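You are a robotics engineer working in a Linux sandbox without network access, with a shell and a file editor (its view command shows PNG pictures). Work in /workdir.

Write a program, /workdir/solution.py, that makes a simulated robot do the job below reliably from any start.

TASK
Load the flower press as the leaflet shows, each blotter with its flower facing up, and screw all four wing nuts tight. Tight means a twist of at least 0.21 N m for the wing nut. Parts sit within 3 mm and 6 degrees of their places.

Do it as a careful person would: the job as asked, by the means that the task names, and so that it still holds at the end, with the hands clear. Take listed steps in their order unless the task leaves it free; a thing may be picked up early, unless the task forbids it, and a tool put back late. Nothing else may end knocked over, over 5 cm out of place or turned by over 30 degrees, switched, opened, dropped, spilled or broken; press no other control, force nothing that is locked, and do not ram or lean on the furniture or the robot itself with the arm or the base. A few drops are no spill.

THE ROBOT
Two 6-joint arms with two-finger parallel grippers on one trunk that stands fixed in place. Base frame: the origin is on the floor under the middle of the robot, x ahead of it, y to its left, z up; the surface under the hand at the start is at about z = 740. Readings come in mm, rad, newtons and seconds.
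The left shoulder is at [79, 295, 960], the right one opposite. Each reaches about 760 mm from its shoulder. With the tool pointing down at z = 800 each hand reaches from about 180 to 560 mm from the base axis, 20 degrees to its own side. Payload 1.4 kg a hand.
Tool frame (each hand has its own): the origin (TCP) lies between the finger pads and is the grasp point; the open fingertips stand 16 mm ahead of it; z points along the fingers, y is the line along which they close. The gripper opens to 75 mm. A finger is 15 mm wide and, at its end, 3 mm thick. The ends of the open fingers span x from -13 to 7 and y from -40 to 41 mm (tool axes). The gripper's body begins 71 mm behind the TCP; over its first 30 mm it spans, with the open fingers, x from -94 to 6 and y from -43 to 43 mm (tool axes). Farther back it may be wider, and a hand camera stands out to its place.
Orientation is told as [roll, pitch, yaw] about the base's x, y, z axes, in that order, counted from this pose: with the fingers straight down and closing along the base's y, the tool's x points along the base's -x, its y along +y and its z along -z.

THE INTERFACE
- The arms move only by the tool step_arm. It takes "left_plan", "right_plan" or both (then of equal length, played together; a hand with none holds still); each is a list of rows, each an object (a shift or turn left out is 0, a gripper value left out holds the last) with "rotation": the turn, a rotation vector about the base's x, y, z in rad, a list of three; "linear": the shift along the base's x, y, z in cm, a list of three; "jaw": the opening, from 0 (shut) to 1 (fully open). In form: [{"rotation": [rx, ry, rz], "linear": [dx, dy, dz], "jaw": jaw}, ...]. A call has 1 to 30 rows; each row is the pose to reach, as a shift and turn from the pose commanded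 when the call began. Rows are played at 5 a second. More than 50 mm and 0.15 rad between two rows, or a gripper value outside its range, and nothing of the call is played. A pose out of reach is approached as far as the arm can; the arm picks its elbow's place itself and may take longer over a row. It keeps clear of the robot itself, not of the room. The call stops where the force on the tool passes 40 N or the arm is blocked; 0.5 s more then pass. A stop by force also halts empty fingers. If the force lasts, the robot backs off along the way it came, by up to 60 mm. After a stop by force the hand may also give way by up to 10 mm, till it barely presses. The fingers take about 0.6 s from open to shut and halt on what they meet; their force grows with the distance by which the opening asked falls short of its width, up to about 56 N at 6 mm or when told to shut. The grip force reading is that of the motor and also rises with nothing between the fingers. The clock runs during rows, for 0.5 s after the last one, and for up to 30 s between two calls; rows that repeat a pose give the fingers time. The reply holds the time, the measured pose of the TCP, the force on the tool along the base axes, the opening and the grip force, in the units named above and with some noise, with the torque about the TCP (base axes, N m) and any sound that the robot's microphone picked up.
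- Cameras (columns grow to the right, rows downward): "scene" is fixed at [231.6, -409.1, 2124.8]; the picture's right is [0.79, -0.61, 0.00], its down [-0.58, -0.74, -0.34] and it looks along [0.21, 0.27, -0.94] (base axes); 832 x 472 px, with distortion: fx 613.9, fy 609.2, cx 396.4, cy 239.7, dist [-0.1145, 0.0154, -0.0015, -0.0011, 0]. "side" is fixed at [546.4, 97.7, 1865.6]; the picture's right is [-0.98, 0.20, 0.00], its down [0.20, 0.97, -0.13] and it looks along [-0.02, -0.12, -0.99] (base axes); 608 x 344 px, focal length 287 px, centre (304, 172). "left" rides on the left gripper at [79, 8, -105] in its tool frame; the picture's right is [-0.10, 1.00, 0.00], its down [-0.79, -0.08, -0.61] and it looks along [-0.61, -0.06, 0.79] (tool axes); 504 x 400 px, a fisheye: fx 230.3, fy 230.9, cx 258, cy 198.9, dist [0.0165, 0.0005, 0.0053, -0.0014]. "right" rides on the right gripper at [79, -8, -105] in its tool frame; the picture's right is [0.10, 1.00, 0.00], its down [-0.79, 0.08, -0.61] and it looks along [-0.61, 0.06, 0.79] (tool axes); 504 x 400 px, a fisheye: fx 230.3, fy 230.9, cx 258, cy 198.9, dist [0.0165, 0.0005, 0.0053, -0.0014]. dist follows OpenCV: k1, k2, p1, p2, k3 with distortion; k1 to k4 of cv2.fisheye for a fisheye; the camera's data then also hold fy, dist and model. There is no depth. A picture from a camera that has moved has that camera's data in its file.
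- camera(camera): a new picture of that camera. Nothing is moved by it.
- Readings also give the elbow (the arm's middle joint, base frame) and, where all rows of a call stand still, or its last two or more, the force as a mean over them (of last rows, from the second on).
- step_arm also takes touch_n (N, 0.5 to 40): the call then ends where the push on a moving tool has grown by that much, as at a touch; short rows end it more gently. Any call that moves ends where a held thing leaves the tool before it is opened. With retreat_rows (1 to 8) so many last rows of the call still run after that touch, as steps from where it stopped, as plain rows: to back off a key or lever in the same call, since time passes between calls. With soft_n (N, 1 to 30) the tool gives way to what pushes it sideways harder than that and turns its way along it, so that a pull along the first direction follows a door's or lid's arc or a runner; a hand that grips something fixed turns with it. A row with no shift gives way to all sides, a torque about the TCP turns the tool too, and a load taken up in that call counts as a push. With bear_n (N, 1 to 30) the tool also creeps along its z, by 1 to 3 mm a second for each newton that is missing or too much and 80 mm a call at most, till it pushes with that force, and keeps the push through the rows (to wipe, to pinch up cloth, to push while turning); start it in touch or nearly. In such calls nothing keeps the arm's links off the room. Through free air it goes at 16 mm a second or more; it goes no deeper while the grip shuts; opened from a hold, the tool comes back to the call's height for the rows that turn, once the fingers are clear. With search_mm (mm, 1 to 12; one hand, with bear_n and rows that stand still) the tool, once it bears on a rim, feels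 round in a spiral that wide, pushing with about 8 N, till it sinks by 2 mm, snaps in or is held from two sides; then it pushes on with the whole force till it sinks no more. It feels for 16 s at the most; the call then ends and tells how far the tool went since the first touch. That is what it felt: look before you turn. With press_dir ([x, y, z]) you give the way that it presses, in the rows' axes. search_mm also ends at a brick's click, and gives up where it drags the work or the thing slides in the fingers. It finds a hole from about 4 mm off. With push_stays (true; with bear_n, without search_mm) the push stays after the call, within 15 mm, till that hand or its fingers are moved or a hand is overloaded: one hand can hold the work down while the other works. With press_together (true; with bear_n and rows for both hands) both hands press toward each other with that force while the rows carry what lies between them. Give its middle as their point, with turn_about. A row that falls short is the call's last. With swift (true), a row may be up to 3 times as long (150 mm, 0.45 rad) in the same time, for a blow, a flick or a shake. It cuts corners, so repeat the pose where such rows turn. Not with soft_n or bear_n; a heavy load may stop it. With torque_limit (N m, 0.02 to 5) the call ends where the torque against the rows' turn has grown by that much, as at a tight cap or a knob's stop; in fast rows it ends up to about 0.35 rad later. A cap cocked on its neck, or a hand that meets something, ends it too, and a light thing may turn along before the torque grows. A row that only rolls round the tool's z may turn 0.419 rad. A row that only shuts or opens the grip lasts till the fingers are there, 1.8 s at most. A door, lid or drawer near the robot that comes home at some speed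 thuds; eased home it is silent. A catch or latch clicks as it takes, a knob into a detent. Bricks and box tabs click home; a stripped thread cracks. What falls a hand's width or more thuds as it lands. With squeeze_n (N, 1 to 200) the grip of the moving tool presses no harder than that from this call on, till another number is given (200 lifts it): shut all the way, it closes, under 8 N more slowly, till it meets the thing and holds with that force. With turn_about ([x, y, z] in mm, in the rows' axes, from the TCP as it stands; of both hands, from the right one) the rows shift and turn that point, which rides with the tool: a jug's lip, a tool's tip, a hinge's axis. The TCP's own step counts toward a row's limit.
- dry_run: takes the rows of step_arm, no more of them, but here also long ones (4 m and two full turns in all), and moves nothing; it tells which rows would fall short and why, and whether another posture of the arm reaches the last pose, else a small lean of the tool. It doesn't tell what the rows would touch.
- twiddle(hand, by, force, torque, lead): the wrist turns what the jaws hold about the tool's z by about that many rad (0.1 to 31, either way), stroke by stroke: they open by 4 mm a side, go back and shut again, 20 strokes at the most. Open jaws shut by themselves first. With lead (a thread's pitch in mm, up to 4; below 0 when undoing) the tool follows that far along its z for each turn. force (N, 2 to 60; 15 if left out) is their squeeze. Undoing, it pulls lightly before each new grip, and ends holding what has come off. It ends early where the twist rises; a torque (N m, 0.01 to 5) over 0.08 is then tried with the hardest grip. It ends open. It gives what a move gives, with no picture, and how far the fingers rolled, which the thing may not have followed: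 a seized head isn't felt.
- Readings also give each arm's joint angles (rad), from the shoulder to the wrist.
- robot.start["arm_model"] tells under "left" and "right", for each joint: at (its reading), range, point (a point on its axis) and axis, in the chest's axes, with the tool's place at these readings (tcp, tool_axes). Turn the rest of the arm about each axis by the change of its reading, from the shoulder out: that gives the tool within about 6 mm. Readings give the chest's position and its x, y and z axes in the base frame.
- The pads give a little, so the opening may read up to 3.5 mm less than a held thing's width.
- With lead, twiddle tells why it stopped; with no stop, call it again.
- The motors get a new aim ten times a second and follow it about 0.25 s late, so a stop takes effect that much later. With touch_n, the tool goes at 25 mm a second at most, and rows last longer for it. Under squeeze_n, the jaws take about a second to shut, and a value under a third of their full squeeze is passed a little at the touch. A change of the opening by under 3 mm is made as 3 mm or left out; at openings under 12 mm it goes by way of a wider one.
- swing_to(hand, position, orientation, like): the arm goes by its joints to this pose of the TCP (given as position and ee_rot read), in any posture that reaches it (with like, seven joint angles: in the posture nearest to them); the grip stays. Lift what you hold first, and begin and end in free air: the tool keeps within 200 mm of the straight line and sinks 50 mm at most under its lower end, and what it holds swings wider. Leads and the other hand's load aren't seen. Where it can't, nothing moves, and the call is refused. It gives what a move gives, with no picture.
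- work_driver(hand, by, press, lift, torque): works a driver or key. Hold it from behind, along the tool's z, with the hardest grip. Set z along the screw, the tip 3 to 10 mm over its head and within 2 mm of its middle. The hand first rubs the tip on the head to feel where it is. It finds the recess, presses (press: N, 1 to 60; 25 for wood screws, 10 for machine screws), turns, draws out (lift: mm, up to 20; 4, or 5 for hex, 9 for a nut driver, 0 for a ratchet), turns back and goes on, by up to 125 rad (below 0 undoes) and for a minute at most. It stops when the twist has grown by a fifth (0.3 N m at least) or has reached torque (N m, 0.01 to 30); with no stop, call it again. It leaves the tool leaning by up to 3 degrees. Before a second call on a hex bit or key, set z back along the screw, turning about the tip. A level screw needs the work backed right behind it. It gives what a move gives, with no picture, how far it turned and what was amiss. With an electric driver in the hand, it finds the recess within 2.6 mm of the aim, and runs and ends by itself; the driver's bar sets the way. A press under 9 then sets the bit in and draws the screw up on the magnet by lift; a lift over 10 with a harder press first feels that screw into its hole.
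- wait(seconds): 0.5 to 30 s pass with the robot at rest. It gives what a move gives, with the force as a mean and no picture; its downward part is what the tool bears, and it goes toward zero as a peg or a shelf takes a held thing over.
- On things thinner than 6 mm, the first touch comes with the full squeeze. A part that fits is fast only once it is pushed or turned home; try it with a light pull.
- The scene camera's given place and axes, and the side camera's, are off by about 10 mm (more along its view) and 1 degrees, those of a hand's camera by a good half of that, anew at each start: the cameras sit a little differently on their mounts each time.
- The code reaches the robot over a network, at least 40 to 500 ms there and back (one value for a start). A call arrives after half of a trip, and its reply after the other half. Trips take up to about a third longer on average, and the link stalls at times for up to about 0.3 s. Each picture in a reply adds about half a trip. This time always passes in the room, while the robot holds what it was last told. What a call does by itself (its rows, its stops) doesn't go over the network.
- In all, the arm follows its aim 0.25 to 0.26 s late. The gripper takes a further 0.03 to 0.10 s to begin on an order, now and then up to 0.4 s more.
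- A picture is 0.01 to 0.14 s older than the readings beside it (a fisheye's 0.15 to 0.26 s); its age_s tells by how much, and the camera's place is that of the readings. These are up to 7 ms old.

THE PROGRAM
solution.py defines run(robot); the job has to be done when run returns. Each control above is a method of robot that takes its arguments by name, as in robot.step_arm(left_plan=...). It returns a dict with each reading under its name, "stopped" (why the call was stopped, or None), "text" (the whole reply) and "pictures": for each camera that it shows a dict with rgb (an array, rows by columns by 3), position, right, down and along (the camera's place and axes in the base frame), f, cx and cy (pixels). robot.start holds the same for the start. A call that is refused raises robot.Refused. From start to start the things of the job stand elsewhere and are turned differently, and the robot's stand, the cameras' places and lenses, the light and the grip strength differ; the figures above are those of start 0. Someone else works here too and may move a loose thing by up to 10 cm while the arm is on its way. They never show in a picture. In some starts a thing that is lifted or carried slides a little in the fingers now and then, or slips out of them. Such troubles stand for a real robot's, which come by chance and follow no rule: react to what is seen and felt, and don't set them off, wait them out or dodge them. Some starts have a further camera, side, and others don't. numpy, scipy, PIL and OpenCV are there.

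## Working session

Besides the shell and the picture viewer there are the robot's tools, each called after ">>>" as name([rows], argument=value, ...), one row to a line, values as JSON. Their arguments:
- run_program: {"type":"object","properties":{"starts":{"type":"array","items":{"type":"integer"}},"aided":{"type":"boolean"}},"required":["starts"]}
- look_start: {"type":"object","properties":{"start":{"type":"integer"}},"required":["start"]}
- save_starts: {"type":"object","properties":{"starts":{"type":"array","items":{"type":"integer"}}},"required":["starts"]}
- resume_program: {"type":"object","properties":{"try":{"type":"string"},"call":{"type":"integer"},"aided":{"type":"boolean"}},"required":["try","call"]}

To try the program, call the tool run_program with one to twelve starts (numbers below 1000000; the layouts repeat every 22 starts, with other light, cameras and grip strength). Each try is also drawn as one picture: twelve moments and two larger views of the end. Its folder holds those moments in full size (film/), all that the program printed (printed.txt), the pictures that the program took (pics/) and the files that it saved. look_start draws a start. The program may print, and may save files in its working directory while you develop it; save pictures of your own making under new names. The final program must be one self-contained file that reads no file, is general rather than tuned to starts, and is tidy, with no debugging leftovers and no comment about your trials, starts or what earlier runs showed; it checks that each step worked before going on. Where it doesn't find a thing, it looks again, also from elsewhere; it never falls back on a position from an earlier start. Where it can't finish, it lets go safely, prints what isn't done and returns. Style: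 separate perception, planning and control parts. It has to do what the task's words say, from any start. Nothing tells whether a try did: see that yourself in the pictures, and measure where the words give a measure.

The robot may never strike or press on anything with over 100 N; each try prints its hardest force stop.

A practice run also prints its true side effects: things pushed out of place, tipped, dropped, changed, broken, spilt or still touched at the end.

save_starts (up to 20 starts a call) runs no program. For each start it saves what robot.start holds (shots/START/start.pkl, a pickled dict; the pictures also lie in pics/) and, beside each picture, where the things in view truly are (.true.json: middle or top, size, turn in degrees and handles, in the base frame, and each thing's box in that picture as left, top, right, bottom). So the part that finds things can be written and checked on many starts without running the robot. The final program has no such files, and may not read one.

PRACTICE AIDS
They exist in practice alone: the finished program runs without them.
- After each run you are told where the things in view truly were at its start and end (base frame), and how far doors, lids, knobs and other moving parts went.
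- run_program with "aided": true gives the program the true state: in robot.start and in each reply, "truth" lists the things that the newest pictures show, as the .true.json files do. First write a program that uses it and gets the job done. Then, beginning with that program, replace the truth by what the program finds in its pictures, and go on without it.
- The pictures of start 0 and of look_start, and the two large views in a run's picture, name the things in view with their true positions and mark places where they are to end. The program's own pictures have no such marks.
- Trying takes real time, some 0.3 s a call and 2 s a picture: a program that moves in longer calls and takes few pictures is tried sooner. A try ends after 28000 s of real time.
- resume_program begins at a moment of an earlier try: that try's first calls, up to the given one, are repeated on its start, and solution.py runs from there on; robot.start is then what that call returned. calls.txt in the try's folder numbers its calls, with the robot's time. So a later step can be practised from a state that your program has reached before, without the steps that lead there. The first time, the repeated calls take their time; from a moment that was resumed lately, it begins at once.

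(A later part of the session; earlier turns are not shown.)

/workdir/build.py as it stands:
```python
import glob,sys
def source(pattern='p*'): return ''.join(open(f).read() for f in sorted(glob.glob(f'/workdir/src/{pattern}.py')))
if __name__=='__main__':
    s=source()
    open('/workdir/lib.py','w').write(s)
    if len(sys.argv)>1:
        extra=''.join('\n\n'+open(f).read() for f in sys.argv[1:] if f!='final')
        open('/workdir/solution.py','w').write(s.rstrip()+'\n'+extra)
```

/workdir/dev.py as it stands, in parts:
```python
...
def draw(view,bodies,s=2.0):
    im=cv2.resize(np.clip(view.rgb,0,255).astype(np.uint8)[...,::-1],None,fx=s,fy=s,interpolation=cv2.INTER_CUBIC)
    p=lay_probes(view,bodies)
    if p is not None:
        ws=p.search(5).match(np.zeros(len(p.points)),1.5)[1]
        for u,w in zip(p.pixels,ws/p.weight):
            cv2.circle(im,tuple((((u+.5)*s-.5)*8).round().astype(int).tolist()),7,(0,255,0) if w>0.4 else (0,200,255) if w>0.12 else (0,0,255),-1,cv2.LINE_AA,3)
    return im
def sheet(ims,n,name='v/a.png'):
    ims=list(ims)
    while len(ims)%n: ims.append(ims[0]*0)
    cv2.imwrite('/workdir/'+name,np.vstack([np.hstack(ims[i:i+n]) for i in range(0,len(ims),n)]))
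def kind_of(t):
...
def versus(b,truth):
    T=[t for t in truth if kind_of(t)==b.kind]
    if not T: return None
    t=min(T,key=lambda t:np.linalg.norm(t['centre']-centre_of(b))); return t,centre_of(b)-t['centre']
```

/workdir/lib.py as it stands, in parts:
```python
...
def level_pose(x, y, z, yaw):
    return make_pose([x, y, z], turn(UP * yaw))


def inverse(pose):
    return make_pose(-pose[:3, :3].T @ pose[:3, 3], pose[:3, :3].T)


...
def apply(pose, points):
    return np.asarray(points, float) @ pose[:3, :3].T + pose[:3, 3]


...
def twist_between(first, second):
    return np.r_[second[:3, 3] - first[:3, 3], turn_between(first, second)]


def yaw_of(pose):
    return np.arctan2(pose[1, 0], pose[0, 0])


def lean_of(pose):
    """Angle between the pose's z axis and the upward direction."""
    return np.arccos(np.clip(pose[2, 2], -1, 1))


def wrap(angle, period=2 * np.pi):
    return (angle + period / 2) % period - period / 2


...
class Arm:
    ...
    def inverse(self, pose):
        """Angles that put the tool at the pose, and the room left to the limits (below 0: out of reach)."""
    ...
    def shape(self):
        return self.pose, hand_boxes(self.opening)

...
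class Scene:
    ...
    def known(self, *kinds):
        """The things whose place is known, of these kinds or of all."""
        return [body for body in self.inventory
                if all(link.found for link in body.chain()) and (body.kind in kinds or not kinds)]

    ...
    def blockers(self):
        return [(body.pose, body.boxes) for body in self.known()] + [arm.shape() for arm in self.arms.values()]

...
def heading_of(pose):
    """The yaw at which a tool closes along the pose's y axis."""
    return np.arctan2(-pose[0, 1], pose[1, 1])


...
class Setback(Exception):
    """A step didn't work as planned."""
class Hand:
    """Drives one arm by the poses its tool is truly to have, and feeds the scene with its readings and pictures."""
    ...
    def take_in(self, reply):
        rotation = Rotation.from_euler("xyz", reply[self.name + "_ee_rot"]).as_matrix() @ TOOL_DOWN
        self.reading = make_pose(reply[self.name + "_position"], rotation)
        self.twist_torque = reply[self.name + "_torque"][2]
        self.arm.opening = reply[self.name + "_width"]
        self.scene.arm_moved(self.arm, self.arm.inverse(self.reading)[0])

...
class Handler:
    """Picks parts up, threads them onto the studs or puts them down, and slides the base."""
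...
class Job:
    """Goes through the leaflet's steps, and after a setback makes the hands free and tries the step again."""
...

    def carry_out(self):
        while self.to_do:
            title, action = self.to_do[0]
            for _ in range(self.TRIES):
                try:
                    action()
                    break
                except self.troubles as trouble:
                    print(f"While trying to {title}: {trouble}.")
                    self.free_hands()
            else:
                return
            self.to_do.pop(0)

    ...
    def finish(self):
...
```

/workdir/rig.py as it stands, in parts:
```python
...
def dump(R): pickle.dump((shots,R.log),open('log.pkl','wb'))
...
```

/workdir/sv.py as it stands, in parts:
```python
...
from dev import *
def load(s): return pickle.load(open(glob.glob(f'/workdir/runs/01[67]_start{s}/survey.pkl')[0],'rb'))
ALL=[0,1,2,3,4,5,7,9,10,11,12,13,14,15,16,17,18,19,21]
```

```bash
cd /workdir && cat > harness.py <<'E'
"""dev harness: trace, snapshots, checkpoints. solution.py = stub that calls harness.run"""
import sys, os, pickle, time, traceback, json
sys.path.insert(0,'/workdir')
import lib
from dev import *
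TR=None; R=None; JOB=None; CFG={}
def log(*a):
    TR.write('#%d '%R.n+' '.join(str(x) for x in a)+'\n'); TR.flush()
def where():
    return '>'.join(f.name for f in traceback.extract_stack() if f.filename.endswith('lib.py') and f.name not in('run','carry_out','look','play','glide','<lambda>','_see'))
def ints(v): return '['+','.join('%.0f'%x for x in v)+']'
def f1(v): return '['+','.join('%.1f'%x for x in np.ravel(v))+']'
class Rec:
    def __init__(self,robot):
        self.r=robot; self.start=robot.start; self.Refused=robot.Refused; self.n=0; self.last=robot.start; self.lastpic={}; self.clock=0
    def __reduce__(self): return (int,())
    def __getattr__(self,k):
        f=getattr(self.r,k)
        def g(**kw):
            try: rep=f(**kw)
            except self.Refused as e:
                self.n+=1; log('REFUSED',e,where()); raise
            self.n+=1; self.clock=rep.get('clock',self.clock)
            if k=='camera': self.lastpic=rep; return rep
            self.last=rep
            extra=[l for l in rep['text'].split('\n') if not l.startswith(('left','right','chest','clock','head'))]
            h='left' if 'left_plan' in kw else 'right'
            log('   mv',h[0],len(kw.get(h+'_plan',[])),f1(rep[h+'_position']),'w%.1f'%rep[h+'_width'],'F',ints(rep[h+'_force']),'T%.2f'%rep[h+'_torque'][2],where(),*(['!!',rep.get('stopped'),extra] if extra or rep.get('stopped') else []))
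            return rep
        return g
_look=Hand.look
def look(self,seek=()):
    sc=self.scene; before=set(sc.known()); t=time.process_time()
    _look(self,seek)
    now=set(sc.known()); truth=R.lastpic.get('truth')
    s='look %s %s'%(self.name[0],where())+''.join(' +'+b.kind+ints(b.position) for b in now-before)+''.join(' -'+b.kind+ints(b.position) for b in before-now)
    s+=' | '+' '.join('%s%.2f'%(b.kind[:3],b.support) for b in sc.known() if b.seen>10 and (b.support<0.5 or b is sc.base or b is self.held))
    b=self.held
    if b is not None: s+=' | held '+f1(b.local[:3,3])
    if b is not None and b is not sc.base and sc.base.found and np.linalg.norm(b.position-sc.base.position)<130:
        loc=inverse(sc.base.pose)@b.pose; s+=' rel '+f1(loc[:3,3])+' lean%.0f'%np.degrees(lean_of(loc))
        if truth:
            tb=versus(sc.base,truth); tt=versus(b,truth)
            if tb and tt:
                B=level_pose(*(np.array(tb[0]['centre'])-[0,0,34]),np.radians(tb[0]['yaw'])); B=B@level_pose(0,0,0,np.pi/2*round(wrap(yaw_of(sc.base.pose)-yaw_of(B))/(np.pi/2)))
                s+=' true '+f1(apply(inverse(B),tt[0]['centre']))+' tilt%.0f'%tt[0]['tilt']
    log(s,'%.1fs'%(time.process_time()-t))
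    im=draw(self.view,sc.known(),1.5); cv2.putText(im,'%d %s'%(R.n,where()[-50:]),(6,20),0,0.55,(255,255,255),2)
    cv2.imwrite('s/%04d.jpg'%R.n,im,[cv2.IMWRITE_JPEG_QUALITY,85])
    if truth: open('truth.jsonl','a').write(json.dumps([R.n,[(t['name'],t['centre'],t['yaw'],t['tilt']) for t in truth]])+'\n')
Hand.look=look
_si=Setback.__init__
def sinit(self,*a): _si(self,*a); log('SETBACK',*a,where())
Setback.__init__=sinit
_pick=Handler.pick
def pick(self,g):
    log('PICK',g.body.kind,ints(g.body.position),'lean%.0f'%np.degrees(lean_of(g.body.pose)),'L' if g.arm is self.scene.arms['left'] else 'R','pitch%.2f along%d depth%.1f slack%d width%.1f padx%.1f head%.2f'%(g.pitch,g.along,g.depth,g.slack,g.width,g.pad_x,heading_of(g.pose)))
    return _pick(self,g)
Handler.pick=pick
_cal=Hand.calibrate_camera
def cal(self):
    n=self.arm.mount; s=_cal(self); log('CAL',self.name,'%.2f'%s,f1(twist_between(n,self.arm.mount)*[1,1,1,57.3,57.3,57.3])); return s
Hand.calibrate_camera=cal
class Stop(BaseException): pass
class Steps(list):
    def pop(self,i):
        r=list.pop(self,i); checkpoint(); return r
def checkpoint():
    j=JOB
    if not j.to_do: return
    views=[h.view for h in j.crew.hands]; tr=j.troubles; j.troubles=None
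    for h in j.crew.hands: h.view=None
    pickle.dump((R.n,j),open('c/%04d.pkl'%R.n,'wb')); j.troubles=tr
    for h,v in zip(j.crew.hands,views): h.view=v
    log('STEP',j.to_do[0][0],'t=%d'%R.clock)
    if CFG.get('stop') and CFG['stop'] in j.to_do[0][0]: raise Stop()
def run(robot,**cfg):
    global TR,R,JOB
    CFG.update(cfg); os.makedirs('s',exist_ok=True); os.makedirs('c',exist_ok=True)
    TR=open('trace.txt','w'); R=Rec(robot); t0=time.time()
    if cfg.get('resume'):
        R.n,JOB=pickle.load(open('/workdir/runs/'+cfg['resume']+'.pkl','rb')); JOB.troubles=(Setback,robot.Refused)
        for h in JOB.crew.hands: h.robot=R; h.take_in(robot.start)
    else:
        JOB=Job(R); JOB.to_do=Steps(JOB.to_do)
    if cfg.get('tries'): JOB.TRIES=cfg['tries']
    try:
        if cfg.get('script'): cfg['script'](JOB,R,log)
        else: JOB.carry_out()
        JOB.finish()
    except Stop: print('stopped on purpose')
    except Exception: print(traceback.format_exc()[-1200:]); log('CRASH',traceback.format_exc())
    print('calls',R.n,'clock %d real %d'%(R.clock,time.time()-t0))
E
cat > stub.sh <<'E'
#!/bin/bash
# usage: stub.sh "resume='021_start7/c/0100',stop='washer'"
cd /workdir && python build.py && cat > solution.py <<F
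import os, sys
os.environ['OMP_NUM_THREADS']='1'
sys.path.insert(0,'/workdir')
import harness
def run(robot): harness.run(robot,$1)
F
python -c "import harness"
E
chmod +x stub.sh; ./stub.sh "tries=3"; cat solution.py; head -5 runs/020*/calls.txt
```

```text
import os, sys
os.environ['OMP_NUM_THREADS']='1'
sys.path.insert(0,'/workdir')
import harness
def run(robot): harness.run(robot,tries=3)
1 3.0 s step_arm
2 4.2 s step_arm
3 4.2 s camera
4 5.4 s step_arm
5 5.5 s camera
```

>>> run_program(starts=[7,8], aided=true)

```text
start 7: the program ran to its end; ended at 683 s after 401 calls; force stops 0; side effects: none; picture: runs/021_start7/film.png
truly, at the start (base frame, mm): press base middle [529.0, -58.0, 774.0], turned -94.0 degrees; felt pad middle [538.0, 393.0, 756.0], turned -90.0 degrees; pink flower blotter middle [520.0, -375.0, 755.0], turned -91.0 degrees; felt pad middle [538.0, 327.0, 756.0], turned -90.0 degrees; yellow flower blotter middle [521.0, -309.0, 755.0], turned -91.0 degrees; press board middle [538.0, 129.0, 759.0], turned -90.0 degrees; felt pad middle [538.0, 261.0, 756.0], turned -90.0 degrees; blue flower blotter middle [517.0, -507.0, 755.0], turned -91.0 degrees; felt pad middle [538.0, 195.0, 756.0], turned -90.0 degrees; purple flower blotter middle [518.0, -441.0, 755.0], turned -91.0 degrees; press board middle [523.0, -243.0, 759.0], turned -91.0 degrees; brass washer middle [518.0, 74.0, 754.0], turned -90.0 degrees; brass washer middle [558.0, 74.0, 754.0], turned -90.0 degrees; brass washer middle [504.0, -187.0, 754.0], turned -91.0 degrees; brass washer middle [544.0, -188.0, 754.0], turned -91.0 degrees; wing nut middle [478.0, 74.0, 753.0], turned -90.0 degrees
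truly, at the end (base frame, mm): press base middle [327.0, 2.0, 774.0], turned -92.0 degrees; felt pad middle [325.0, -43.0, 775.0], turned -92.0 degrees; pink flower blotter middle [330.0, 46.0, 770.0], turned -92.0 degrees; felt pad middle [329.0, 45.0, 775.0], turned -92.0 degrees; yellow flower blotter middle [329.0, 45.0, 780.0], turned -92.0 degrees; press board middle [330.0, 45.0, 788.0], turned -92.0 degrees; felt pad middle [326.0, -42.0, 765.0], turned -92.0 degrees; blue flower blotter middle [326.0, -42.0, 770.0], turned -92.0 degrees; felt pad middle [330.0, 46.0, 765.0], turned -92.0 degrees; purple flower blotter middle [326.0, -42.0, 780.0], turned -92.0 degrees; press board middle [326.0, -43.0, 788.0], turned -92.0 degrees; brass washer middle [376.0, 137.0, 741.0], turned -91.0 degrees; brass washer middle [376.0, 135.0, 742.0], turned -107.0 degrees; brass washer middle [504.0, -187.0, 754.0], turned -91.0 degrees; brass washer middle [544.0, -188.0, 754.0], turned -91.0 degrees; wing nut middle [478.0, 74.0, 753.0], turned -90.0 degrees
While trying to put the far left washer on: the base isn't where it should be.
While trying to put the far left washer on: there is no way to take the washer.
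While trying to put the far left washer on: the base isn't where it should be.
Not done: put the far left washer on; put the near left washer on; put the far right washer on; put the near right washer on; put the far left nut on; run the far left nut down; put the near left nut on; run the near left nut down; put the far right nut on; run the far right nut down; put the near right nut on; run the near right nut down; tighten the far left nut; tighten the near left nut; tighten the far right nut; tighten the near right nut; retighten the far left nut; retighten the near left nut; retighten the far right nut; retighten the near right nut; slide the press back.
calls 401 clock 683 real 885

start 8: the program ran to its end; ended at 492 s after 299 calls; force stops 0; side effects: none; picture: runs/021_start8/film.png
truly, at the start (base frame, mm): press base middle [528.0, 2.0, 774.0], turned -90.0 degrees; felt pad middle [538.0, 443.0, 756.0], turned -90.0 degrees; pink flower blotter middle [547.0, -332.0, 755.0], turned -98.0 degrees; felt pad middle [538.0, 377.0, 756.0], turned -90.0 degrees; yellow flower blotter middle [556.0, -267.0, 755.0], turned -98.0 degrees; press board middle [538.0, 179.0, 759.0], turned -90.0 degrees; felt pad middle [538.0, 311.0, 756.0], turned -90.0 degrees; blue flower blotter middle [529.0, -463.0, 755.0], turned -98.0 degrees; felt pad middle [538.0, 245.0, 756.0], turned -90.0 degrees; purple flower blotter middle [538.0, -397.0, 755.0], turned -98.0 degrees; press board middle [564.0, -201.0, 759.0], turned -98.0 degrees; brass washer middle [518.0, 124.0, 754.0], turned -90.0 degrees; brass washer middle [558.0, 124.0, 754.0], turned -90.0 degrees; brass washer middle [552.0, -144.0, 754.0], turned -98.0 degrees; brass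 washer middle [592.0, -149.0, 754.0], turned -98.0 degrees; wing nut middle [478.0, 124.0, 753.0], turned -90.0 degrees
truly, at the end (base frame, mm): press base middle [344.0, 11.0, 774.0], turned -90.0 degrees; felt pad middle [343.0, -131.0, 743.0], turned -89.0 degrees; pink flower blotter middle [345.0, 57.0, 770.0], turned -90.0 degrees; felt pad middle [345.0, 55.0, 775.0], turned -90.0 degrees; yellow flower blotter middle [556.0, -267.0, 755.0], turned -98.0 degrees; press board middle [538.0, 179.0, 759.0], turned -90.0 degrees; felt pad middle [343.0, -32.0, 765.0], turned -90.0 degrees; blue flower blotter middle [345.0, -33.0, 770.0], turned -90.0 degrees; felt pad middle [343.0, 56.0, 765.0], turned -90.0 degrees; purple flower blotter middle [538.0, -397.0, 755.0], turned -98.0 degrees; press board middle [564.0, -201.0, 759.0], turned -98.0 degrees; brass washer middle [518.0, 124.0, 754.0], turned -90.0 degrees; brass washer middle [558.0, 124.0, 754.0], turned -90.0 degrees; brass washer middle [552.0, -144.0, 754.0], turned -98.0 degrees; brass washer middle [592.0, -149.0, 754.0], turned -98.0 degrees; wing nut middle [478.0, 124.0, 753.0], turned -90.0 degrees
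While trying to put the left felt on: the felt lies otherwise than planned for.
While trying to put the right felt on: the felt isn't where it should be.
While trying to put the right felt on: the right hand stopped: stopped in row 5 (right hand): the held thing left the tool; the commanded pose is now the measured one.
While trying to put the right felt on: the right hand stopped: stopped in row 5 (right hand): the held thing left the tool; the commanded pose is now the measured one.
Not done: put the right felt on; put the left yellow on; put the right purple on; put the left board on; put the right board on; put the far left washer on; put the near left washer on; put the far right washer on; put the near right washer on; put the far left nut on; run the far left nut down; put the near left nut on; run the near left nut down; put the far right nut on; run the far right nut down; put the near right nut on; run the near right nut down; tighten the far left nut; tighten the near left nut; tighten the far right nut; tighten the near right nut; retighten the far left nut; retighten the near left nut; retighten the far right nut; retighten the near right nut; slide the press back.
calls 299 clock 491 real 605
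```

```bash
cd /workdir && grep -v '   mv' runs/021_start7/trace.txt | cut -c1-210 | awk 'NR<=40 || /STEP|SETBACK|PICK/' | head -90
```

```text
#9 CAL left 0.70 [6.9,0.6,-0.6,-0.7,0.1,-0.0]
#11 look l survey>look_at +felt[538,323,756] +felt[536,257,756] +board[531,126,759] +felt[540,388,756] +felt[533,192,756] +tray[535,231,740] |  1.3s
#20 CAL right 0.68 [0.4,-4.6,-1.9,-0.2,-0.1,-0.0]
#22 look r survey>look_at +blue[526,-514,755] +pink[533,-382,755] +yellow[537,-316,755] +tray[534,-357,740] +purple[530,-448,755] +board[541,-250,759] |  2.2s
#24 look l survey>look_at +base[524,-62,740] | bas0.64 0.7s
#27 look r survey>look_at | bas0.64 0.1s
#30 look l survey>look_at +washer[564,73,754] +nut[605,74,753] +nut[484,73,753] +washer[524,73,754] | bas0.81 0.9s
#32 look l survey>look_at | bas0.77 0.3s
#35 look r survey>look_at +washer[551,-189,754] +nut[592,-190,753] +washer[511,-188,754] | bas0.76 nut0.45 0.9s
#37 look r survey>look_at | bas0.85 nut0.39 0.2s
#37 STEP put the left felt on t=70
#39 look r _load>_bring_base>slide_base +nut[471,-186,753] | bas0.69 0.5s
#41 look r _load>_bring_base>slide_base | bas0.69 0.2s
#48 look r _load>_bring_base>slide_base | bas0.60 | held [-60.1,0.4,65.4] 0.3s
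#50 look r _load>_bring_base>slide_base | bas0.59 | held [-60.1,0.4,65.8] 0.2s
#52 look r _load>_bring_base>slide_base | tra0.43 bas0.52 | held [-60.2,0.4,65.9] 0.2s
#54 look r _load>_bring_base>slide_base | tra0.42 tra0.45 bas0.49 | held [-60.3,0.4,65.9] 0.1s
#59 look r _load>_bring_base>slide_base | bas0.63 was0.38 nut0.43 nut0.46 0.2s
#59 PICK felt [542,197,756] lean0 L pitch0.12 along0 depth5.5 slack13 width46.0 padx0.0 head0.01
#62 look l _load>pick>check |  0.2s
#64 look l _load>pick>check |  0.2s
#70 look l _load>pick |  0.2s
#73 look l _load>pick>_check_grip | fel0.68 | held [-0.5,-0.0,8.4] 0.1s
#75 look l _load>thread>gaps | bas0.69 fel0.63 nut0.44 was0.27 nut0.34 | held [-0.5,-0.1,8.5] rel [1.8,44.3,105.4] lean0 true [2.5,43.1,104.0] tilt0 0.3s
#77 look l _load>thread>gaps | bas0.72 fel0.59 nut0.46 was0.29 nut0.41 | held [-0.5,-0.1,8.5] rel [-0.7,42.7,81.0] lean0 true [-0.5,42.0,80.0] tilt0 0.2s
#79 look l _load>thread>gaps | bas0.72 fel0.59 was0.30 nut0.43 | held [-0.4,-0.1,11.6] rel [-0.3,42.6,71.4] lean0 true [-0.5,42.0,71.0] tilt0 0.2s
#81 look l _load>thread>gaps | bas0.73 fel0.62 nut0.49 was0.26 nut0.46 | held [-0.4,-0.1,11.5] rel [-0.3,43.2,73.7] lean0 true [-0.5,42.0,73.0] tilt0 0.2s
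#83 look l _load>thread>gaps | bas0.67 fel0.58 was0.20 nut0.48 was0.29 nut0.42 | held [-0.3,-0.1,11.6] rel [-0.1,44.3,62.3] lean0 true [-0.5,43.0,61.0] tilt0 0.2s
#85 look l _load>thread>_let_slide>gaps | bas0.56 fel0.54 was0.00 was0.20 was0.24 nut0.40 | held [-0.4,-0.1,11.6] rel [0.9,44.7,30.3] lean0 true [0.5,44.0,30.0] tilt0 0.2s
#88 look l _load>thread>_let_slide | bas0.59 was0.32 was0.31 nut0.38 0.2s
#88 STEP put the right felt on t=154
#88 PICK felt [541,263,756] lean0 L pitch0.06 along0 depth5.5 slack13 width46.0 padx0.0 head0.01
#90 look l _load>pick>check | nut0.41 0.2s
#92 look l _load>pick>check | nut0.40 0.3s
#96 look l _load>pick | nut0.38 0.5s
#99 look l _load>pick>_check_grip | fel0.58 nut0.44 | held [-0.2,-0.1,9.9] 0.4s
#101 look l _load>thread>gaps | bas0.42 fel0.49 nut0.43 nut0.45 | held [-0.3,-0.1,10.1] rel [-0.1,-44.9,103.1] lean0 true [0.6,-45.0,102.0] tilt1 0.3s
#103 look l _load>thread>gaps | bas0.44 fel0.49 | held [-0.4,-0.1,10.2] rel [0.6,-45.3,83.8] lean0 true [1.6,-45.0,83.0] tilt0 0.2s
#105 look l _load>thread>gaps | bas0.44 fel0.48 nut0.48 nut0.44 | held [-0.4,-0.1,10.2] rel [-0.3,-43.7,74.4] lean0 true [0.5,-44.0,74.0] tilt0 0.2s
#107 look l _load>thread>gaps | bas0.41 fel0.48 nut0.45 nut0.43 | held [-0.4,-0.1,10.3] rel [0.1,-44.0,62.8] lean0 true [0.5,-44.0,62.0] tilt1 0.7s
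#112 STEP put the left pink on t=193
#112 PICK pink [529,-375,755] lean0 R pitch0.12 along0 depth4.5 slack13 width46.0 padx0.0 head-0.02
#136 STEP put the right blue on t=233
#136 PICK blue [525,-506,755] lean0 R pitch0.12 along-28 depth4.5 slack13 width46.0 padx0.0 head-0.02
#162 STEP put the left felt on t=282
#162 PICK felt [542,329,756] lean0 L pitch0.06 along0 depth5.5 slack13 width46.0 padx0.0 head0.00
#190 STEP put the right felt on t=327
#190 PICK felt [542,395,756] lean0 L pitch0.06 along0 depth5.5 slack13 width46.0 padx0.0 head0.00
#214 STEP put the left yellow on t=370
#214 PICK yellow [528,-308,755] lean0 R pitch0.06 along0 depth4.5 slack13 width46.0 padx0.0 head-0.02
#248 STEP put the right purple on t=424
#248 PICK purple [525,-440,755] lean0 R pitch0.12 along0 depth4.5 slack13 width46.0 padx0.0 head-0.02
#273 STEP put the left board on t=463
#273 PICK board [543,130,759] lean0 L pitch0.18 along0 depth8.5 slack13 width46.0 padx0.0 head0.00
#299 STEP put the right board on t=504
#299 PICK board [529,-241,759] lean0 R pitch0.06 along0 depth8.5 slack13 width46.0 padx0.0 head-0.02
#323 STEP put the far left washer on t=543
#323 PICK washer [523,75,754] lean0 L pitch0.18 along0 depth4.0 slack13 width17.6 padx0.0 head0.00
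#347 SETBACK the base isn't where it should be _load>thread>gaps
#365 SETBACK there is no way to take the washer _load>_set_aside
#368 PICK washer [562,76,754] lean0 L pitch0.30 along0 depth4.0 slack13 width17.6 padx0.0 head0.00
#389 SETBACK the base isn't where it should be _load>thread>gaps
```

```bash
cd /workdir && awk '/STEP put the far left washer/{f=1} f' runs/021_start7/trace.txt | cut -c1-200 | head -50
```

```text
#323 STEP put the far left washer on t=543
#323 PICK washer [523,75,754] lean0 L pitch0.18 along0 depth4.0 slack13 width17.6 padx0.0 head0.00
#324    mv r 19 [301.0,-373.1,930.2] w57.7 F [0,0,-0] T0.01 _load>pick>call>park>travel>move
#325    mv l 25 [515.5,69.8,826.0] w30.6 F [4,-1,-0] T0.00 _load>pick>travel>move
#326 look l _load>pick>check | bas0.81 nut0.29 0.2s
#327    mv l 5 [517.6,68.9,789.2] w30.6 F [-0,-0,0] T0.04 _load>pick>descend
#328 look l _load>pick>check | bas0.87 was0.39 nut0.26 was0.47 0.1s
#329    mv l 4 [515.8,68.6,777.9] w30.6 F [-2,0,0] T-0.01 _load>pick>settle>descend
#330    mv l 6 [514.1,69.8,778.4] w30.6 F [0,-1,0] T0.01 _load>pick>settle>descend
#331    mv l 6 [517.8,68.9,783.2] w30.6 F [1,0,1] T0.02 _load>pick>settle>descend
#332    mv l 6 [515.0,70.4,778.4] w30.6 F [-0,-1,1] T0.03 _load>pick>settle>descend
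#333    mv l 5 [515.2,70.3,767.2] w30.6 F [-2,2,1] T-0.03 _load>pick>settle>descend
#334    mv l 6 [517.7,68.8,765.4] w30.6 F [-4,2,1] T0.00 _load>pick>settle>descend
#335    mv l 6 [515.8,69.3,764.8] w30.6 F [-1,0,1] T0.01 _load>pick>settle>descend
#336    mv l 6 [514.7,69.4,764.7] w30.6 F [2,0,-0] T0.00 _load>pick>settle>descend
#337 look l _load>pick | bas0.88 was0.30 nut0.32 was0.35 0.2s
#338    mv l 2 [514.7,69.1,765.1] w17.5 F [2,-1,2] T-0.03 _load>pick>set_opening
#339    mv l 5 [513.0,70.1,788.5] w17.5 F [1,-1,-1] T-0.03 _load>pick>shift
#340 look l _load>pick>_check_grip | bas0.92 was0.55 was0.41 nut0.24 was0.44 | held [-1.5,-0.1,11.2] 0.2s
#341    mv l 13 [383.9,37.4,854.6] w17.5 F [5,-3,0] T-0.03 _load>thread>travel>move
#342 look l _load>thread>gaps | bas0.31 boa0.40 was0.74 was0.34 was0.46 nut0.33 | held [-1.1,-0.1,11.5] rel [59.1,43.8,103.4] lean0 true [58.5,43.1,102.0] tilt0 0.8s
#343    mv l 5 [384.0,36.3,833.0] w17.5 F [-0,0,0] T0.02 _load>thread>descend
#344 look l _load>thread>gaps | bas0.31 boa0.47 was0.73 was0.29 nut0.29 was0.44 nut0.34 | held [-1.1,-0.1,11.5] rel [59.0,43.0,81.7] lean1 true [59.6,42.1,82.0] tilt1 0.8s
#345    mv l 5 [382.2,37.2,822.5] w17.5 F [-1,-0,1] T-0.02 _load>thread>descend
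#346 look l _load>thread>gaps | bas0.27 was0.61 was0.31 nut0.32 was0.36 nut0.36 | held [-1.1,-0.1,11.5] rel [57.0,43.7,71.5] lean0 true [57.5,43.0,72.0] tilt0 0.7s
#347 look l _load>thread>gaps | bas0.26 was0.60 was0.32 nut0.32 was0.35 nut0.33 | held [-1.2,-0.1,11.5] rel [57.0,43.7,71.7] lean0 true [57.5,43.0,72.0] tilt0 0.7s
#347 SETBACK the base isn't where it should be _load>thread>gaps
#348    mv l 5 [382.0,38.1,858.6] w17.5 F [-0,-1,-1] T0.02 free_hands>_set_down>shift
#349    mv l 11 [373.6,129.6,805.1] w17.5 F [1,-2,1] T-0.02 free_hands>_set_down>put_down>travel>move
#350 look l free_hands>_set_down>put_down | was0.57 was0.20 nut0.29 | held [-1.2,-0.0,11.4] 0.1s
#351    mv l 6 [375.2,130.5,769.9] w17.5 F [-0,-0,1] T0.03 free_hands>_set_down>put_down>descend
#352    mv l 5 [372.9,130.4,757.7] w17.5 F [-0,1,2] T0.02 free_hands>_set_down>put_down>descend
#353    mv l 2 [372.6,131.0,758.0] w31.5 F [-0,0,1] T-0.02 free_hands>_set_down>put_down>set_opening
#354    mv l 6 [370.5,132.1,801.8] w31.5 F [-0,0,-1] T-0.03 free_hands>_set_down>put_down>shift
#355    mv l 2 [370.4,133.0,801.6] w31.5 F [0,-1,-1] T0.03 free_hands>_withdraw
#356    mv l 2 [370.7,132.9,802.1] w41.4 F [0,1,0] T-0.01 free_hands>_withdraw>set_opening
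#357    mv l 7 [370.2,134.7,861.1] w41.4 F [4,-3,-1] T0.03 free_hands>_withdraw>shift
#358    mv l 10 [326.6,-1.2,931.7] w75.0 F [-2,2,-1] T0.02 _load>_bring_base>find>look_at>travel>move
#359 look l _load>_bring_base>find>look_at +blue[332,-42,770] +felt[331,-42,765] +base[333,2,740] +pink[335,46,771] +felt[335,46,775] +board[334,45,788] +felt[331,-42,775] +felt[334,46,766] +yellow[33
#360    mv l 16 [374.6,130.0,827.5] w75.0 F [-2,0,0] T0.01 _load>inspect>look_at>travel>move
#361 look l _load>inspect>look_at | bas0.58 boa0.47 0.2s
#362    mv l 19 [378.4,131.0,826.2] w75.0 F [1,0,1] T-0.02 _load>inspect>look_at>travel>move
#363 look l _load>inspect>look_at | bas0.37 0.7s
#364    mv l 12 [376.3,129.7,826.9] w75.0 F [2,-1,0] T0.02 _load>inspect>look_at>travel>move
#365 look l _load>inspect>look_at | bas0.55 pur0.23 nut0.46 0.1s
#365 SETBACK there is no way to take the washer _load>_set_aside
#366    mv l 2 [375.8,129.1,827.6] w75.0 F [-0,0,0] T0.00 free_hands>_withdraw
#367    mv l 2 [375.7,129.1,827.6] w75.0 F [0,-0,0] T-0.01 free_hands>_withdraw>set_opening
#368    mv l 4 [376.1,129.9,859.6] w75.0 F [0,0,-1] T0.00 free_hands>_withdraw>shift
#368 PICK washer [562,76,754] lean0 L pitch0.30 along0 depth4.0 slack13 width17.6 padx0.0 head0.00
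```

```bash
cd /workdir && cat > ss.py <<'E'
# contact sheet of snapshots: ss.py run n1 n2 ... | a-b
import sys,glob,cv2,numpy as np,os
run=glob.glob('/workdir/runs/'+sys.argv[1]+'*')[0]; have=sorted(int(os.path.basename(f)[:4]) for f in glob.glob(run+'/s/*.jpg')); ns=[]
for a in sys.argv[2:]:
    if '-' in a: lo,hi=map(int,a.split('-')); ns+=[n for n in have if lo<=n<=hi]
    else: ns.append(int(a))
ims=[cv2.imread(run+'/s/%04d.jpg'%n) for n in ns]; k=2 if len(ims)<=4 else 3 if len(ims)<=9 else 4
while len(ims)%k: ims.append(ims[0]*0)
im=np.vstack([np.hstack(ims[i:i+k]) for i in range(0,len(ims),k)]); s=min(1,1600/im.shape[1])
cv2.imwrite('/workdir/v/a.png',cv2.resize(im,None,fx=s,fy=s,interpolation=cv2.INTER_AREA)); print(ns)
E
python ss.py 021_start7 105 340 346 363;  awk '/#1[6-9][0-9] |#2[0-9][0-9] /' runs/021_start8/trace.txt | awk '/STEP put the right felt/{n++} n>=1' | cut -c1-200 | grep -v 'mv.*descend' | head -70
```

```text
[105, 340, 346, 363]
#205 STEP put the right felt on t=333
#205 PICK felt [540,438,756] lean0 L pitch0.12 along0 depth5.5 slack13 width46.0 padx0.0 head-0.02
#206    mv l 22 [544.8,451.0,833.7] w60.0 F [3,1,0] T0.06 _load>pick>travel>move
#207 look l _load>pick>check | was0.46 nut0.37 0.2s
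#209 look l _load>pick>check | tra0.48 boa0.25 was0.22 nut0.27 1.8s
#215 look l _load>pick | boa0.25 was0.23 1.7s
#216    mv l 2 [544.1,446.6,767.0] w40.9 F [1,1,1] T0.00 _load>pick>set_opening
#217    mv l 5 [541.9,445.4,791.1] w38.3 F [-0,-0,-1] T0.03 _load>pick>shift
#218 look l _load>pick>_check_grip | fel0.33 boa0.34 was0.25 nut0.30 | held [-0.9,0.0,8.0] 0.2s
#219    mv l 30 [338.2,-50.9,862.3] w38.3 F [5,-6,-0] T-0.03 _load>thread>travel>move
#220    mv l 2 [339.2,-52.7,853.9] w38.3 F [-0,-0,0] T-0.02 _load>thread>travel>move
#221 look l _load>thread>gaps | bas0.57 fel0.48 fel0.48 fel0.34 nut0.49 | held [-0.7,0.3,8.1] rel [1.7,-44.0,105.0] lean1 true [2.0,-44.0,102.0] tilt1 0.3s
#223 look l _load>thread>gaps | bas0.60 fel0.36 fel0.33 fel0.32 nut0.50 | held [-0.7,0.3,8.1] rel [0.7,-43.6,81.8] lean0 true [1.0,-43.0,79.0] tilt1 0.2s
#225 look l _load>thread>gaps | bas0.57 fel0.30 fel0.31 fel0.33 | held [-0.7,0.3,8.2] rel [1.1,-44.0,73.3] lean0 true [1.0,-43.0,71.0] tilt1 0.2s
#227 look l _load>thread>gaps | bas0.58 fel0.25 fel0.29 fel0.32 was0.50 nut0.45 | held [-0.8,0.3,8.2] rel [-0.9,-42.9,72.7] lean1 true [-1.0,-43.0,70.0] tilt0 0.3s
#229 look l _load>thread>gaps | bas0.59 fel0.40 fel0.36 fel0.34 | held [-0.8,0.3,8.2] rel [0.2,-44.0,73.9] lean0 true [0.0,-44.0,72.0] tilt1 0.2s
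#231 look l _load>thread>gaps | bas0.57 fel0.43 fel0.37 fel0.11 was0.47 nut0.49 | held [-0.7,0.4,8.3] rel [0.6,-44.2,68.7] lean0 true [0.0,-44.0,66.0] tilt4 0.2s
#232 look l _load>thread>gaps | bas0.57 fel0.44 fel0.40 fel0.15 was0.45 nut0.48 | held [-0.6,0.4,8.3] rel [0.4,-44.1,68.7] lean1 true [0.0,-44.0,66.0] tilt4 0.2s
#232 SETBACK the felt isn't where it should be _load>thread>gaps
#233    mv l 6 [336.3,-52.2,853.8] w38.3 F [-0,1,-2] T0.03 free_hands>_set_down>shift
#234    mv l 14 [332.9,-151.4,802.5] w38.3 F [2,-3,0] T0.01 free_hands>_set_down>put_down>travel>move
#235 look l free_hands>_set_down>put_down | bas0.72 fel0.40 fel0.20 was0.14 was0.31 nut0.33 was0.00 | held [-0.4,0.4,8.3] 0.3s
#238    mv l 2 [336.1,-154.3,763.9] w56.3 F [-1,2,1] T-0.01 free_hands>_set_down>put_down>set_opening
#239    mv l 6 [335.5,-151.8,806.8] w56.3 F [3,-5,-0] T0.00 free_hands>_set_down>put_down>shift
#240    mv l 2 [335.3,-151.6,807.6] w56.3 F [-0,-1,0] T0.02 free_hands>_withdraw
#241    mv l 2 [335.5,-151.5,807.5] w66.1 F [1,-1,0] T-0.04 free_hands>_withdraw>set_opening
#242    mv l 7 [336.7,-150.2,860.8] w66.1 F [-0,-0,-1] T-0.02 free_hands>_withdraw>shift
#242 PICK felt [334,-136,743] lean0 R pitch0.00 along0 depth2.5 slack13 width46.0 padx0.0 head0.00
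#243    mv l 30 [312.6,388.1,914.5] w66.1 F [2,0,-0] T0.00 _load>pick>call>park>travel>move
#244    mv l 1 [312.7,388.0,914.5] w66.1 F [1,-0,0] T-0.01 _load>pick>call>park>travel>move
#245    mv r 16 [340.8,-130.6,814.1] w57.4 F [-3,-2,2] T0.04 _load>pick>travel>move
#246 look r _load>pick>check | bas0.70 was0.34 nut0.38 was0.00 0.8s
#248 look r _load>pick>check | bas0.72 fel0.44 was0.27 was0.39 nut0.50 0.7s
#254 look r _load>pick | bas0.71 fel0.43 was0.25 was0.28 1.7s
#259    mv r 2 [340.8,-128.2,755.8] w42.3 F [-0,1,6] T-0.02 _load>pick>set_opening
#260    mv r 5 [338.4,-129.8,773.9] w24.9 F [-2,0,1] T-0.03 _load>pick>shift !! stopped in row 5 (right hand): the held thing left the tool; the commanded pose is now the measured one ['stopped in row
#260 SETBACK the right hand stopped: stopped in row 5 (right hand): the held thing left the tool; the commanded pose is now the measured one _load>pick>shift
#261    mv r 9 [336.7,-131.1,861.2] w0.0 F [1,0,-1] T-0.02 free_hands>_set_down>shift
#262    mv r 4 [342.6,-127.7,806.3] w0.0 F [1,-0,0] T-0.03 free_hands>_set_down>put_down>travel>move
#263 look r free_hands>_set_down>put_down | bas0.72 fel0.03 was0.35 nut0.44 | held [-0.2,0.0,15.8] 0.4s
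#266    mv r 2 [340.8,-127.7,761.9] w13.9 F [0,-1,5] T-0.03 free_hands>_set_down>put_down>set_opening
#267    mv r 6 [338.5,-129.3,804.9] w13.9 F [-1,-1,-2] T0.02 free_hands>_set_down>put_down>shift
#268    mv r 2 [338.8,-129.4,804.8] w13.9 F [1,0,-0] T-0.02 free_hands>_withdraw
#269    mv r 2 [337.8,-129.7,804.0] w24.1 F [2,1,0] T-0.02 free_hands>_withdraw>set_opening
#270    mv r 6 [337.0,-129.7,860.3] w24.1 F [0,-0,-0] T0.04 free_hands>_withdraw>shift
#270 PICK felt [336,-135,743] lean0 R pitch0.00 along0 depth2.5 slack13 width46.0 padx0.0 head-0.01
#271    mv r 3 [340.8,-127.5,815.1] w58.9 F [1,1,1] T-0.02 _load>pick>travel>move
#272 look r _load>pick>check | bas0.69 was0.44 was0.01 0.9s
#274 look r _load>pick>check | bas0.69 fel0.49 was0.26 was0.31 nut0.00 0.9s
#281 look r _load>pick | bas0.72 fel0.48 was0.31 was0.28 1.8s
#286    mv r 2 [340.2,-127.7,755.9] w44.1 F [-1,-1,6] T0.04 _load>pick>set_opening
#287    mv r 5 [340.8,-126.9,776.2] w29.3 F [-2,-0,0] T0.04 _load>pick>shift !! stopped in row 5 (right hand): the held thing left the tool; the commanded pose is now the measured one ['stopped in row
#287 SETBACK the right hand stopped: stopped in row 5 (right hand): the held thing left the tool; the commanded pose is now the measured one _load>pick>shift
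#288    mv r 9 [338.8,-128.0,859.0] w0.0 F [-0,0,-1] T0.02 free_hands>_set_down>shift
#289    mv r 4 [341.4,-126.5,804.9] w0.0 F [0,-0,1] T0.00 free_hands>_set_down>put_down>travel>move
#290 look r free_hands>_set_down>put_down | bas0.73 fel0.02 was0.35 nut0.43 | held [-0.2,-0.0,15.6] 0.4s
#293    mv r 2 [343.6,-125.2,762.0] w13.9 F [1,1,1] T-0.04 free_hands>_set_down>put_down>set_opening
#294    mv r 6 [339.4,-128.0,802.3] w13.9 F [0,-0,-1] T0.02 free_hands>_set_down>put_down>shift
#295    mv r 2 [340.7,-127.9,802.9] w13.9 F [-0,-1,0] T0.00 free_hands>_withdraw
#296    mv r 2 [340.7,-127.8,802.8] w24.1 F [-2,-2,0] T0.00 free_hands>_withdraw>set_opening
#297    mv r 6 [338.5,-129.3,859.1] w24.1 F [0,0,-1] T0.00 free_hands>_withdraw>shift
#298    mv l 2 [312.2,387.3,914.4] w66.1 F [-1,-1,1] T-0.04 finish>park>travel>move
#299    mv r 15 [321.1,-373.9,925.9] w24.1 F [0,1,0] T-0.03 finish>park>travel>move
```

View /workdir/v/a.png

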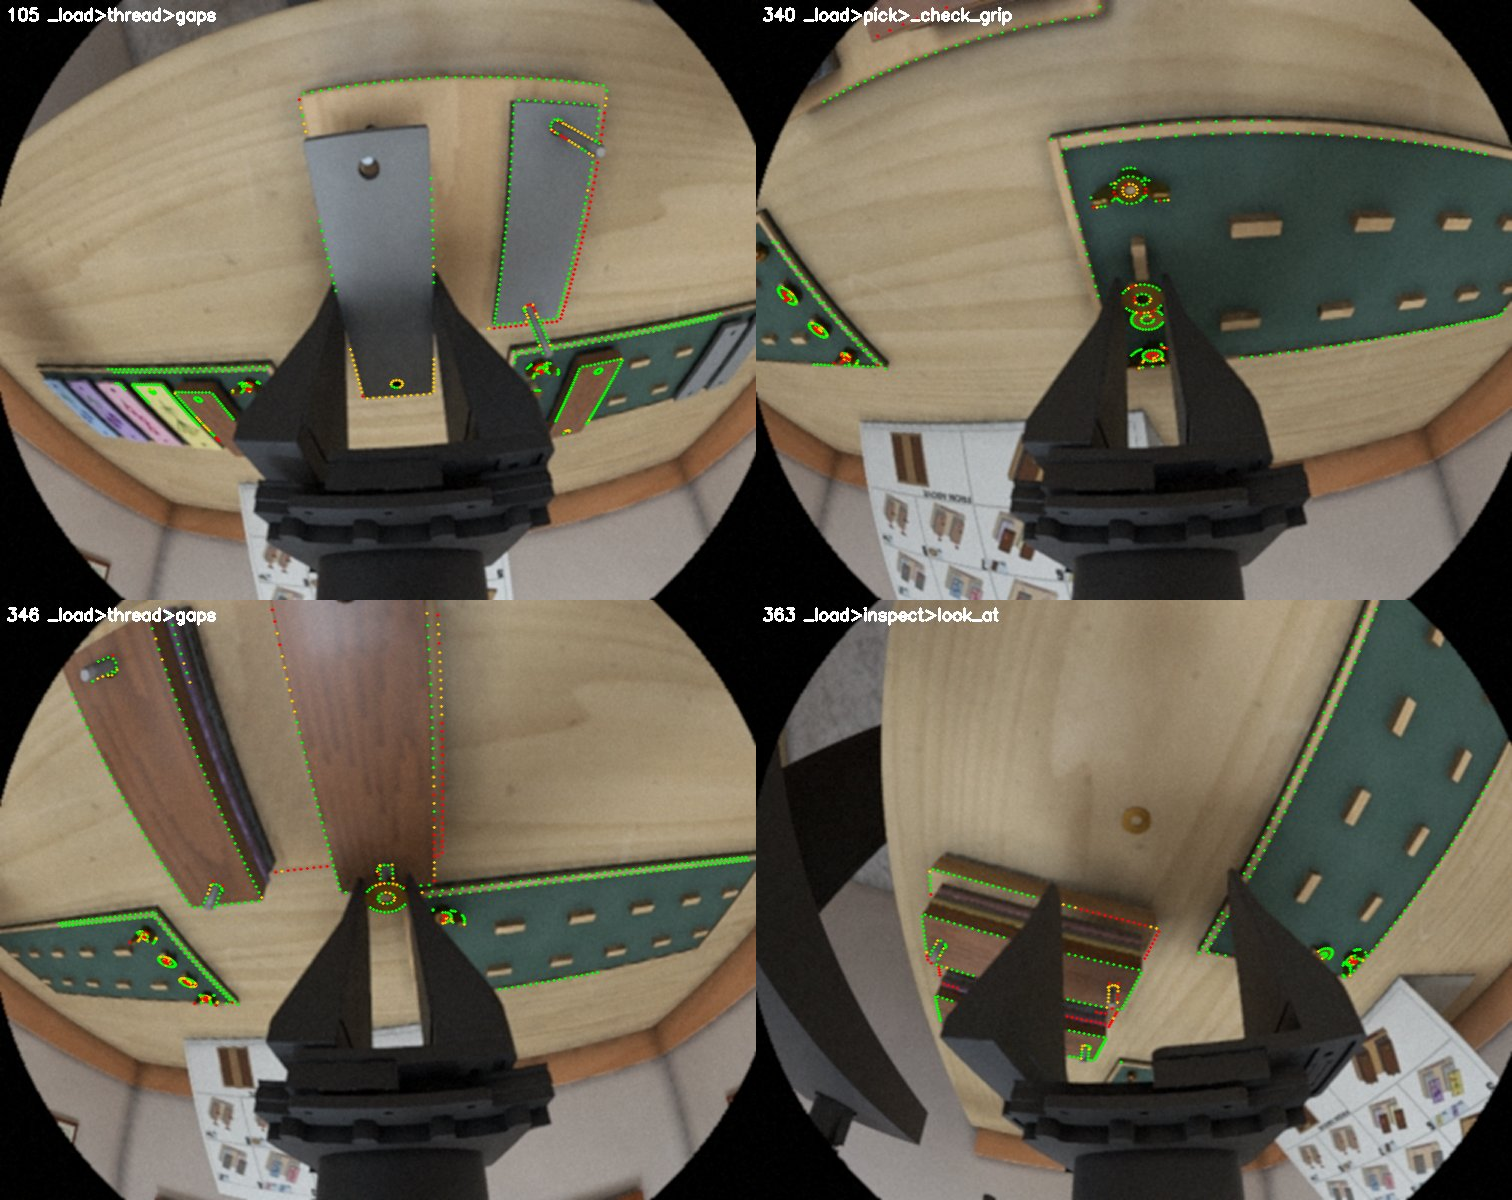

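```bash
cd /workdir && python - <<'E'
import re
s=open('harness.py').read()
s=s.replace("    im=draw(self.view","    self.view.blockers=sc.blockers(); im=draw(self.view")
open('harness.py','w').write(s)
E
python ss.py 021_start8 218 227 231 254; grep -n 'set_opening' runs/021_start[78]/trace.txt | grep pick | cut -c1-120; grep -B6 -A3 'otherwise' runs/021_start8/trace.txt | cut -c1-220
```

```text
[218, 227, 231, 254]
runs/021_start7/trace.txt:67:#71    mv l 2 [537.1,193.8,762.9] w40.0 F [-11,3,2] T0.03 _load>pick>set_opening
runs/021_start7/trace.txt:95:#97    mv l 2 [538.4,259.5,764.7] w39.1 F [13,-0,-2] T-0.03 _load>pick>set_opening
runs/021_start7/trace.txt:121:#121    mv r 2 [515.8,-370.0,762.3] w45.5 F [2,-0,1] T-0.06 _load>pick>set_opening
runs/021_start7/trace.txt:147:#145    mv r 2 [485.0,-499.5,765.1] w45.5 F [2,-1,1] T0.01 _load>pick>set_opening
runs/021_start7/trace.txt:177:#173    mv l 2 [536.7,326.9,762.0] w40.7 F [4,-0,1] T0.00 _load>pick>set_opening
runs/021_start7/trace.txt:205:#199    mv l 2 [539.1,394.4,764.7] w41.2 F [-2,0,0] T-0.03 _load>pick>set_opening
runs/021_start7/trace.txt:231:#223    mv r 2 [516.8,-305.5,765.7] w45.5 F [-1,0,1] T0.01 _load>pick>set_opening
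runs/021_start7/trace.txt:268:#258    mv r 2 [514.0,-435.9,763.9] w45.5 F [1,-0,-0] T0.00 _load>pick>set_opening
runs/021_start7/trace.txt:296:#284    mv l 2 [537.9,124.8,764.8] w45.8 F [0,0,0] T-0.02 _load>pick>set_opening
runs/021_start7/trace.txt:322:#308    mv r 2 [519.0,-241.1,767.2] w45.8 F [4,1,1] T-0.01 _load>pick>set_opening
runs/021_start7/trace.txt:354:#338    mv l 2 [514.7,69.1,765.1] w17.5 F [2,-1,2] T-0.03 _load>pick>set_opening
runs/021_start7/trace.txt:401:#382    mv l 2 [553.9,69.2,765.4] w17.2 F [-7,3,1] T0.00 _load>pick>set_opening
runs/021_start8/trace.txt:68:#70    mv l 2 [545.5,241.7,765.2] w39.1 F [11,-2,-0] T0.06 _load>pick>set_opening
runs/021_start8/trace.txt:97:#97    mv l 2 [549.7,308.8,767.8] w40.3 F [10,0,-0] T0.02 _load>pick>set_opening
runs/021_start8/trace.txt:129:#127    mv r 2 [545.2,-330.1,763.1] w45.5 F [1,0,1] T-0.01 _load>pick>set_opening
runs/021_start8/trace.txt:159:#155    mv r 2 [528.1,-463.2,761.6] w45.5 F [-3,1,2] T-0.02 _load>pick>set_opening
runs/021_start8/trace.txt:190:#184    mv l 2 [546.7,377.6,766.6] w40.0 F [-6,-1,0] T0.01 _load>pick>set_opening
runs/021_start8/trace.txt:224:#216    mv l 2 [544.1,446.6,767.0] w40.9 F [1,1,1] T0.00 _load>pick>set_opening
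runs/021_start8/trace.txt:269:#259    mv r 2 [340.8,-128.2,755.8] w42.3 F [-0,1,6] T-0.02 _load>pick>set_opening
runs/021_start8/trace.txt:298:#286    mv r 2 [340.2,-127.7,755.9] w44.1 F [-1,-1,6] T0.04 _load>pick>set_opening
#53    mv l 2 [272.8,-11.6,807.5] w49.9 F [-0,1,1] T0.00 _load>_bring_base>slide_base>set_opening
#54    mv l 7 [273.3,-14.5,874.4] w49.9 F [0,1,-2] T-0.03 _load>_bring_base>slide_base>shift
#55 look l _load>_bring_base>slide_base | bas0.60 0.2s
#55 PICK felt [529,242,756] lean0 L pitch0.00 along0 depth5.5 slack13 width46.0 padx0.0 head0.00
#56    mv l 23 [540.2,241.4,823.1] w58.9 F [5,0,-0] T-0.02 _load>pick>travel>move
#57 look l _load>pick>check |  3.4s
#57 SETBACK the felt lies otherwise than planned for _load>pick>check
#58    mv l 2 [539.9,241.9,822.4] w58.9 F [2,-0,-0] T0.05 free_hands>_withdraw
#59    mv l 2 [540.5,241.3,824.4] w69.0 F [-1,1,0] T-0.01 free_hands>_withdraw>set_opening
#60    mv l 5 [541.7,240.6,866.8] w69.0 F [-4,0,-0] T-0.01 free_hands>_withdraw>shift
```

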